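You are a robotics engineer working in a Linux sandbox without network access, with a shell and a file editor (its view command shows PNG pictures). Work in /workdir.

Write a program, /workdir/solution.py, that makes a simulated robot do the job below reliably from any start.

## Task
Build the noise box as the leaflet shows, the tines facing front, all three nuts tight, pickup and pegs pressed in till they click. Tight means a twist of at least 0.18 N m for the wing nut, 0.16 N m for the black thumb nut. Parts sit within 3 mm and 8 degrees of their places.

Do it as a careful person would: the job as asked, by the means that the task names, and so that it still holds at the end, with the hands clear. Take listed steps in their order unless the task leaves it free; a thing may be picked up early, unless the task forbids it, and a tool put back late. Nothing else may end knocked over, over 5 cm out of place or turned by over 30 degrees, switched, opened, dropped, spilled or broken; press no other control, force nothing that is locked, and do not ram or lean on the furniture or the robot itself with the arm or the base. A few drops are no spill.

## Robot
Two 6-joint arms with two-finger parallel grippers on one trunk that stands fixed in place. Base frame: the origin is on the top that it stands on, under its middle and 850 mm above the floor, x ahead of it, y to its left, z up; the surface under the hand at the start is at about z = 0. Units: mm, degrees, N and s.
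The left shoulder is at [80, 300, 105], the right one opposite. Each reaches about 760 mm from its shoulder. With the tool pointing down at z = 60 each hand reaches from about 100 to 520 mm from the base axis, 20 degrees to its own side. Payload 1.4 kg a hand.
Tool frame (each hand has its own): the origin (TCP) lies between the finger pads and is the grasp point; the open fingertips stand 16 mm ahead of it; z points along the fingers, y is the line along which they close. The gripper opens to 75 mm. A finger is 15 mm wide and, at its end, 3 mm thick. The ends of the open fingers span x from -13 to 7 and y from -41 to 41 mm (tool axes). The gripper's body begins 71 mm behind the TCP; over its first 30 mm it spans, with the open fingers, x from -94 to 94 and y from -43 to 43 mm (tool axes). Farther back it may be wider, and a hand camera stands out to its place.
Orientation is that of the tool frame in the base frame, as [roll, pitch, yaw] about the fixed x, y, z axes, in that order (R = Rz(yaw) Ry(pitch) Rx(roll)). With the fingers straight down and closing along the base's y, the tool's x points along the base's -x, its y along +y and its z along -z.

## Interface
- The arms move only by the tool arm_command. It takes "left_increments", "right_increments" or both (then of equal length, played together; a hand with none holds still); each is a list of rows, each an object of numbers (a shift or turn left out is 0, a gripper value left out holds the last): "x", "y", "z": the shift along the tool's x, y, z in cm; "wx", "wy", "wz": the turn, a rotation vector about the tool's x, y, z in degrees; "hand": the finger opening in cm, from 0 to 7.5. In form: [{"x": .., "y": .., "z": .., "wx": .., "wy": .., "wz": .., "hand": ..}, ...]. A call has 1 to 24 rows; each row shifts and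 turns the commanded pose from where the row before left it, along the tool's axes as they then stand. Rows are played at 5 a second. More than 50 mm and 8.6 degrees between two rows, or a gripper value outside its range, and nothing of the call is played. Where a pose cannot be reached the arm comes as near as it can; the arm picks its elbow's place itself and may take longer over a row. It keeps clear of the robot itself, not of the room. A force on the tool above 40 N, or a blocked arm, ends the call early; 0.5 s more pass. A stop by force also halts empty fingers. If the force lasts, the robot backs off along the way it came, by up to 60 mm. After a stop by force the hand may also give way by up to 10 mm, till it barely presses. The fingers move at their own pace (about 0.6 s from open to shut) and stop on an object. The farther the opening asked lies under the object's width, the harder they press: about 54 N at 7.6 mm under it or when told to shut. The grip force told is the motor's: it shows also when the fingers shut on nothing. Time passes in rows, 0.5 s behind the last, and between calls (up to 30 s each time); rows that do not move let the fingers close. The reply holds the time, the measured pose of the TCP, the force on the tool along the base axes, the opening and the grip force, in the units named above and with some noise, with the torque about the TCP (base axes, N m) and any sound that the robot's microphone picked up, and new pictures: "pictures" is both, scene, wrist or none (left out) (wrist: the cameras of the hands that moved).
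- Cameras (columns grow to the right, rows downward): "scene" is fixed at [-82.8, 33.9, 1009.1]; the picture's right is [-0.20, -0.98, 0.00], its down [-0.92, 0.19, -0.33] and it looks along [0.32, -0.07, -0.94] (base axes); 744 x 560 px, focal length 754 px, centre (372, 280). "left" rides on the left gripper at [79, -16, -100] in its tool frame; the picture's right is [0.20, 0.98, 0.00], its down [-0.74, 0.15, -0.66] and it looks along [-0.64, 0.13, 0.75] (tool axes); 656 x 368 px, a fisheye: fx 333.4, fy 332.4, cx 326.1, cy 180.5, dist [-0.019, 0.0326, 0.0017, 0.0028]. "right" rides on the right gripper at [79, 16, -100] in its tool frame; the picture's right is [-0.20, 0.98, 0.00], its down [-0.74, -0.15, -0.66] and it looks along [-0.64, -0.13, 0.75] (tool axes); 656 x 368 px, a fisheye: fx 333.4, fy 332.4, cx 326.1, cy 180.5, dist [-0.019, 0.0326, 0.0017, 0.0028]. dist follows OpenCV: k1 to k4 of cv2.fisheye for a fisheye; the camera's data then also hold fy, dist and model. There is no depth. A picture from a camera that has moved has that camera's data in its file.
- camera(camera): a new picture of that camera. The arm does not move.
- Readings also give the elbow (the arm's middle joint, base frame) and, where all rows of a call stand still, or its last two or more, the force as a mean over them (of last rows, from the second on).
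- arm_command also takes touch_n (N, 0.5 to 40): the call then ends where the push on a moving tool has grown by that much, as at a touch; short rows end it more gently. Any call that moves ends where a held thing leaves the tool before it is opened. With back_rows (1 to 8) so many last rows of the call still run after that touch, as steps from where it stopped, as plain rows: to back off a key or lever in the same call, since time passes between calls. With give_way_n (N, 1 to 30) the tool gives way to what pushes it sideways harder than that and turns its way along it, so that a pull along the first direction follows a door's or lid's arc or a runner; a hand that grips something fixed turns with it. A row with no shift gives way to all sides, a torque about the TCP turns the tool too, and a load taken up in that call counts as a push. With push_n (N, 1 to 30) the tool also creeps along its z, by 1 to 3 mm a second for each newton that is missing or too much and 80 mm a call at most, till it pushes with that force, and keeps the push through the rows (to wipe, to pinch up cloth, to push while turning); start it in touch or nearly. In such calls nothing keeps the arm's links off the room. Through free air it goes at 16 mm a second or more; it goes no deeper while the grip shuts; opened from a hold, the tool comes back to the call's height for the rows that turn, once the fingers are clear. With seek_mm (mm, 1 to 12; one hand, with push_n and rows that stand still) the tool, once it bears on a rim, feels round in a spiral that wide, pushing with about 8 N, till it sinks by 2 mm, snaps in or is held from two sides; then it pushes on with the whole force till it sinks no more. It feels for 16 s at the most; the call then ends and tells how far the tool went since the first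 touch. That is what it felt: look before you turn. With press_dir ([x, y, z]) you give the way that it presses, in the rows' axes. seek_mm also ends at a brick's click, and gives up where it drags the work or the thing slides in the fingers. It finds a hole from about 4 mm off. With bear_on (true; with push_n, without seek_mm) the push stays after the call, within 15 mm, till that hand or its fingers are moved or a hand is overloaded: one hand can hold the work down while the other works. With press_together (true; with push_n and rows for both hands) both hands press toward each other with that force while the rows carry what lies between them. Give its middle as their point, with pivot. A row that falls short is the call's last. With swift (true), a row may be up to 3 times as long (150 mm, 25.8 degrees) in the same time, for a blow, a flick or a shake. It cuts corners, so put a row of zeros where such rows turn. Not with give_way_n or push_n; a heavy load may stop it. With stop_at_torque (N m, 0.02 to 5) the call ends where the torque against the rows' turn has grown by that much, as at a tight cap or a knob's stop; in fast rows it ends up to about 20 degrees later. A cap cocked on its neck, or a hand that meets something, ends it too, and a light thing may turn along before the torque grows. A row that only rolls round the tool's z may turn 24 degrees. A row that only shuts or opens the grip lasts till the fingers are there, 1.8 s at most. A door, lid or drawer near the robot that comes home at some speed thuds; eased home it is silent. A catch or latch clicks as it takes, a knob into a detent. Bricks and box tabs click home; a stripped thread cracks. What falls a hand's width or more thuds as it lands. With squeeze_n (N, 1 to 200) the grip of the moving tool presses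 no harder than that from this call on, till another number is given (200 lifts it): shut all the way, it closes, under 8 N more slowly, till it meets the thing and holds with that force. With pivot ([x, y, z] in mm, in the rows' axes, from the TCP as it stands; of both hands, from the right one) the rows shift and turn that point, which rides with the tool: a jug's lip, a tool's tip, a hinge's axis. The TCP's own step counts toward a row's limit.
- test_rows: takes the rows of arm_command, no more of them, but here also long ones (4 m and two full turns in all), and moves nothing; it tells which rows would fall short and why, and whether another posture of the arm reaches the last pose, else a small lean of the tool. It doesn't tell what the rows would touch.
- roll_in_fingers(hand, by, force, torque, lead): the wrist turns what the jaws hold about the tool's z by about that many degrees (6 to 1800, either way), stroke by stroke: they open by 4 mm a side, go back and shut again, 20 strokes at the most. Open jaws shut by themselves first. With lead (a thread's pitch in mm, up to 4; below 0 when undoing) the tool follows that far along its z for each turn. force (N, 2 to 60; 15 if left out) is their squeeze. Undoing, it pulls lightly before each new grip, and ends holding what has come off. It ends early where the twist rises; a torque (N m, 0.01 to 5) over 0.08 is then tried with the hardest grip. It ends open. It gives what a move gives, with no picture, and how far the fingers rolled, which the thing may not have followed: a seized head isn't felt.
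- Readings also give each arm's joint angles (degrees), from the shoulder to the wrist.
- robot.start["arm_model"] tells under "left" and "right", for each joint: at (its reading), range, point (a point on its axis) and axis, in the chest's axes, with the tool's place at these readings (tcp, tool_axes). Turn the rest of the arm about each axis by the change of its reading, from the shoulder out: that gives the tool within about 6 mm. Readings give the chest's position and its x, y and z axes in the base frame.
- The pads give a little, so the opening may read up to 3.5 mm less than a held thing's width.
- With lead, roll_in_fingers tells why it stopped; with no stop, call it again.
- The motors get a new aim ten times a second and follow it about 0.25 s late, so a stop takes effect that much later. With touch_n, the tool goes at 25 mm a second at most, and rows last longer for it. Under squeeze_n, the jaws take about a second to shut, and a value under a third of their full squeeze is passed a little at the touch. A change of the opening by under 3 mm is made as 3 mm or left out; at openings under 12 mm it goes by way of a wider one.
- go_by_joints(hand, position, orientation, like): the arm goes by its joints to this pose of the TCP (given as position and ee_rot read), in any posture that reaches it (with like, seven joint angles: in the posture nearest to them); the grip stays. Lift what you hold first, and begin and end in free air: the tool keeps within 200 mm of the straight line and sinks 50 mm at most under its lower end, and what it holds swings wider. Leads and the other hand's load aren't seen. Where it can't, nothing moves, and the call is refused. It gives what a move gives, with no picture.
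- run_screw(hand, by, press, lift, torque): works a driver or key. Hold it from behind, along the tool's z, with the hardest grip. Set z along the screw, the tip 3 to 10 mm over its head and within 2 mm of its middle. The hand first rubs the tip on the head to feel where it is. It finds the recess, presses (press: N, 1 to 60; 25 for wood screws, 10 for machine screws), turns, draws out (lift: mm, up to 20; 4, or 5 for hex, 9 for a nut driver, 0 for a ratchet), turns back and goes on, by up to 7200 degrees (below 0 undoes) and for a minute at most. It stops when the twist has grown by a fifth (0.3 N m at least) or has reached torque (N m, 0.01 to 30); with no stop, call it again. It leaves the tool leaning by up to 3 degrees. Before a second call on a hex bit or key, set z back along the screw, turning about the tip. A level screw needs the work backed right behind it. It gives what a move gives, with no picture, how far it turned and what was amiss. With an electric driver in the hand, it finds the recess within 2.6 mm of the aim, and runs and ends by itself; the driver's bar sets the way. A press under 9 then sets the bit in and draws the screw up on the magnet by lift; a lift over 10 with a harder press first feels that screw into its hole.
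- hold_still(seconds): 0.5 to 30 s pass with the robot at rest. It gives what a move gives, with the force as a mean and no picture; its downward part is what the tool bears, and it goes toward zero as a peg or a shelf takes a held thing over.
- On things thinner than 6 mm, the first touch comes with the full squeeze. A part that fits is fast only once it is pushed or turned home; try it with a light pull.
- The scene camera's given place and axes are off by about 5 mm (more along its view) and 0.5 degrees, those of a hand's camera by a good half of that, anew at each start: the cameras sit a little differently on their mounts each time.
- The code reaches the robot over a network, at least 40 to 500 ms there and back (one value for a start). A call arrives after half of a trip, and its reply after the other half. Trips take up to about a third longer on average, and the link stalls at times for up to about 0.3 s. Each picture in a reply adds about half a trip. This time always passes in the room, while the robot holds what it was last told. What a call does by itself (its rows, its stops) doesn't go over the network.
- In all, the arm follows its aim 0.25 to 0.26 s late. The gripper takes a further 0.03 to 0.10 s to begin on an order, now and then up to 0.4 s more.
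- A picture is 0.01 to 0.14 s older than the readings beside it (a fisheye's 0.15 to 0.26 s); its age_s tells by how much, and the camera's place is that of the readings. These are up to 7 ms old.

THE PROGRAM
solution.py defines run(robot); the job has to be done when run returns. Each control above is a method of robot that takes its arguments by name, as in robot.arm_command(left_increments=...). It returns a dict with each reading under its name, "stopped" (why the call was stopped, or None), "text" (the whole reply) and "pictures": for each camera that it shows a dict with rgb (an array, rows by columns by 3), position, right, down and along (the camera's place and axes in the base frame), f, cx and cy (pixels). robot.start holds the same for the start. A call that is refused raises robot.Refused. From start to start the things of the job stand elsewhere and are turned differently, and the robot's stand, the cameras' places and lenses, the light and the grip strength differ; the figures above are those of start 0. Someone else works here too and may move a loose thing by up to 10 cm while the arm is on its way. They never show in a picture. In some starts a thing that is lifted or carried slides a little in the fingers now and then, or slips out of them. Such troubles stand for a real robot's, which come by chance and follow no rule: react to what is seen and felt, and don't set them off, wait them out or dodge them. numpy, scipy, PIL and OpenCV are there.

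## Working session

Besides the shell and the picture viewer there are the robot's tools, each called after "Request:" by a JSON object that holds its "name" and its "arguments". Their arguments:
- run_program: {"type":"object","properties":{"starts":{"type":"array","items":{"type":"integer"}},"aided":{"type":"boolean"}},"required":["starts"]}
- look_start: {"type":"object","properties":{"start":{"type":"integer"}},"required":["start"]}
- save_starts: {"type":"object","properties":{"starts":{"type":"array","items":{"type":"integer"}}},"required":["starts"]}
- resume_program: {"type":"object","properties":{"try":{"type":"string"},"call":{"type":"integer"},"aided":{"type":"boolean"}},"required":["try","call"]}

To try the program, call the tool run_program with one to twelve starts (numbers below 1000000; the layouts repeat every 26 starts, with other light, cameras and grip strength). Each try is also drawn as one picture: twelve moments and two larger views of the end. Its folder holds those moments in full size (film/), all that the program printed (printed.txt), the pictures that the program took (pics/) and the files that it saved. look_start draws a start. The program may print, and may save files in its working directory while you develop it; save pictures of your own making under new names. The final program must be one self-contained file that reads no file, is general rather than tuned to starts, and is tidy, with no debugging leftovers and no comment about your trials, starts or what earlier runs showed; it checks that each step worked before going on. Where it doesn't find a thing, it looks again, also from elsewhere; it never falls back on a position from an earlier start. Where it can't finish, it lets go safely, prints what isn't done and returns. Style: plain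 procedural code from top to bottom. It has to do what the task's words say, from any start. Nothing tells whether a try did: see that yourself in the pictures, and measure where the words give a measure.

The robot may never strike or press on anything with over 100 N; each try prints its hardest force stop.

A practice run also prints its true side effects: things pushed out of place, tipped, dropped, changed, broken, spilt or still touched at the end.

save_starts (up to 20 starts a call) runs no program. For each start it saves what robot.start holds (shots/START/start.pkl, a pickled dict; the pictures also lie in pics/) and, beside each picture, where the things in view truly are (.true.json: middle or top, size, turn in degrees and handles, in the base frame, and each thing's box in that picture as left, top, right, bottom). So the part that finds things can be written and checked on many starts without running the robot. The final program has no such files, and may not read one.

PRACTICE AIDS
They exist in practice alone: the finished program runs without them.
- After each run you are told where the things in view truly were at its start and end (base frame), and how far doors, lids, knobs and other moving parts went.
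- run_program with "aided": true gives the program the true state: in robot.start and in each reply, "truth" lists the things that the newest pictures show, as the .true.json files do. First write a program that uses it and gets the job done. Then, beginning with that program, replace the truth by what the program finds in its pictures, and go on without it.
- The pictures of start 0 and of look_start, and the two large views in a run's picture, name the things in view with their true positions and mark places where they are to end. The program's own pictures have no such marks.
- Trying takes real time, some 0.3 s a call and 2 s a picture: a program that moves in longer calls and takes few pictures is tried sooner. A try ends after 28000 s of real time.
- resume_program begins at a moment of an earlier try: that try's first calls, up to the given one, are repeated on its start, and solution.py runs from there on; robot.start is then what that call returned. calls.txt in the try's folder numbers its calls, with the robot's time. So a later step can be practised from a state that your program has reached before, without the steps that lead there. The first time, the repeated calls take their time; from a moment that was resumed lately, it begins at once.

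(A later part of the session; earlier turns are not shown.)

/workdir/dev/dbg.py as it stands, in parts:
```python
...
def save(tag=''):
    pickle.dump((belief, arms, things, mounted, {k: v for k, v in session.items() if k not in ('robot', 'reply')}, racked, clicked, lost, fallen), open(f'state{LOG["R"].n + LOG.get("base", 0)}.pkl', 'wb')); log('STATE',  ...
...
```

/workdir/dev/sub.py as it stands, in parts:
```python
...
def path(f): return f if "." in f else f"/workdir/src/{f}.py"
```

```bash
cd /workdir/runs; python3 - <<'E'
from PIL import Image
import glob,re,os
rows=[]
for s in (1037,1042,1041):
    fs=sorted(glob.glob(f'048_start{s}/pics/*.png'),key=lambda f:int(os.path.basename(f).split('_')[0]))
    print(len(fs),[os.path.basename(f) for f in fs[-6:]])
    rows.append([fs[-1],fs[-2],fs[-3]])
W=Image.new('RGB',(656*3,368*3))
for i,r in enumerate(rows):
    for j,f in enumerate(r):
        W.paste(Image.open(f).convert('RGB').resize((656,368)),(656*j,368*i))
W.save('/workdir/v/a.png')
E
```

```text
258 ['943_left.png', '945_left.png', '947_left.png', '949_left.png', '951_left.png', '954_left.png']
270 ['1135_left.png', '1138_left.png', '1140_left.png', '1142_left.png', '1144_left.png', '1147_left.png']
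272 ['1061_left.png', '1063_left.png', '1065_left.png', '1067_left.png', '1070_left.png', '1074_left.png']
```

View /workdir/v/a.png

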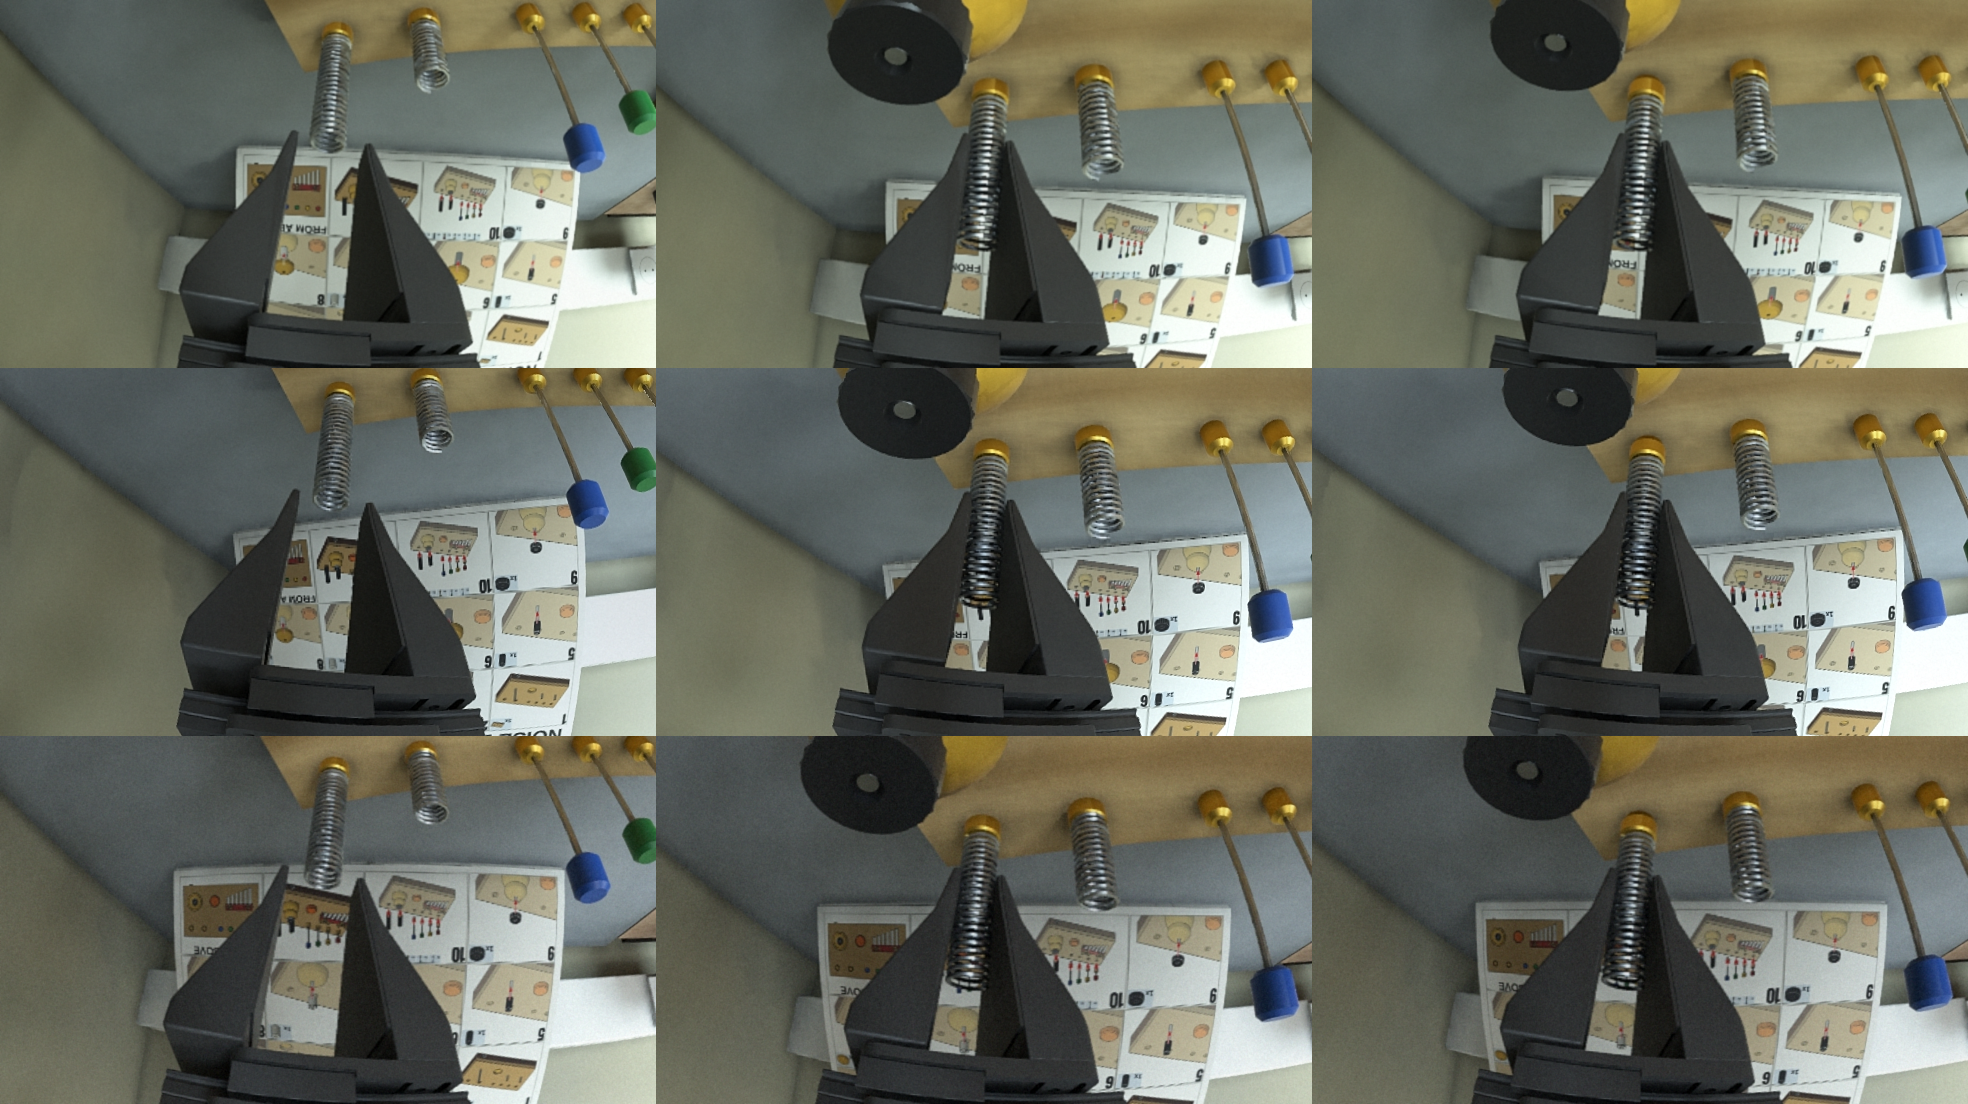

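```bash
cd /workdir/runs; cat > /tmp/sheet.py <<'E'
from PIL import Image, ImageDraw
import glob,os,sys
s,a,b,st=sys.argv[1],int(sys.argv[2]),int(sys.argv[3]),int(sys.argv[4])
fs=sorted(glob.glob(f'/workdir/runs/{s}/pics/*.png'),key=lambda f:int(os.path.basename(f).split('_')[0]))
fs=[f for f in fs if a<=int(os.path.basename(f).split('_')[0])<=b][::st]
n=len(fs); c=5; w,h=392,220
W=Image.new('RGB',(w*c,h*((n+c-1)//c)))
for i,f in enumerate(fs):
    im=Image.open(f).convert('RGB').resize((w,h)); ImageDraw.Draw(im).text((3,3),os.path.basename(f),fill=(255,0,255))
    W.paste(im,(w*(i%c),h*(i//c)))
W.save(sys.argv[5] if len(sys.argv)>5 else '/workdir/v/a.png'); print(n)
E
for s in 1037 1042; do grep -n roll 048_start$s/calls.txt | awk '{printf "%s ",$1}'; echo; done; python3 /tmp/sheet.py 048_start1042 330 760 4
```

```text
26
```

View /workdir/v/a.png

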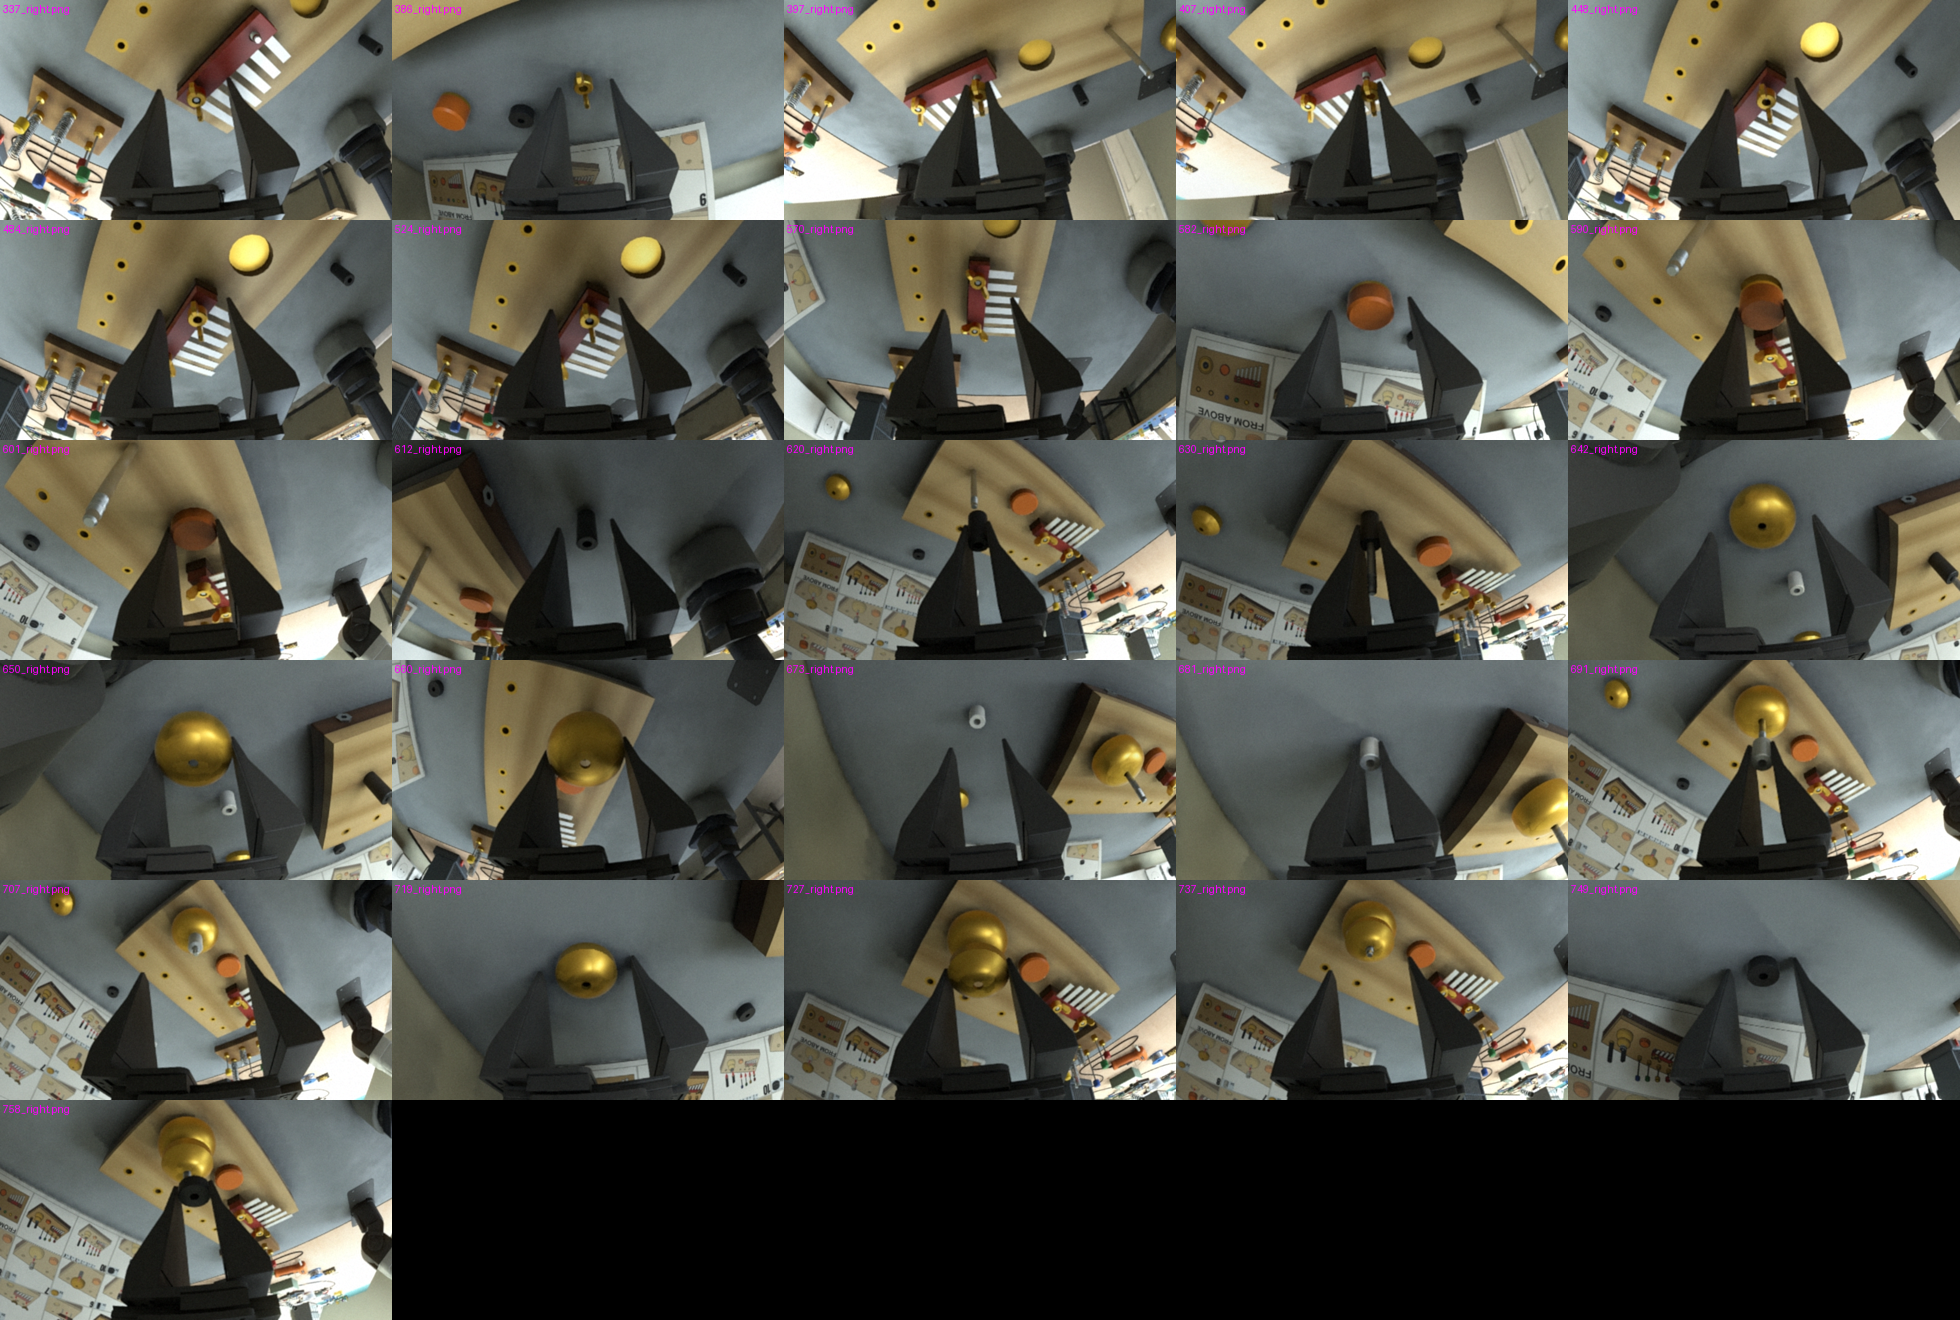

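```bash
cd /workdir/runs; python3 /tmp/sheet.py 048_start1037 380 620 4 /workdir/v/a.png; python3 /tmp/sheet.py 048_start1034 560 700 2 /workdir/v/b.png;  python3 /tmp/sheet.py 048_start1036 540 680 2 /workdir/v/c.png
```

```text
18
26
27
```

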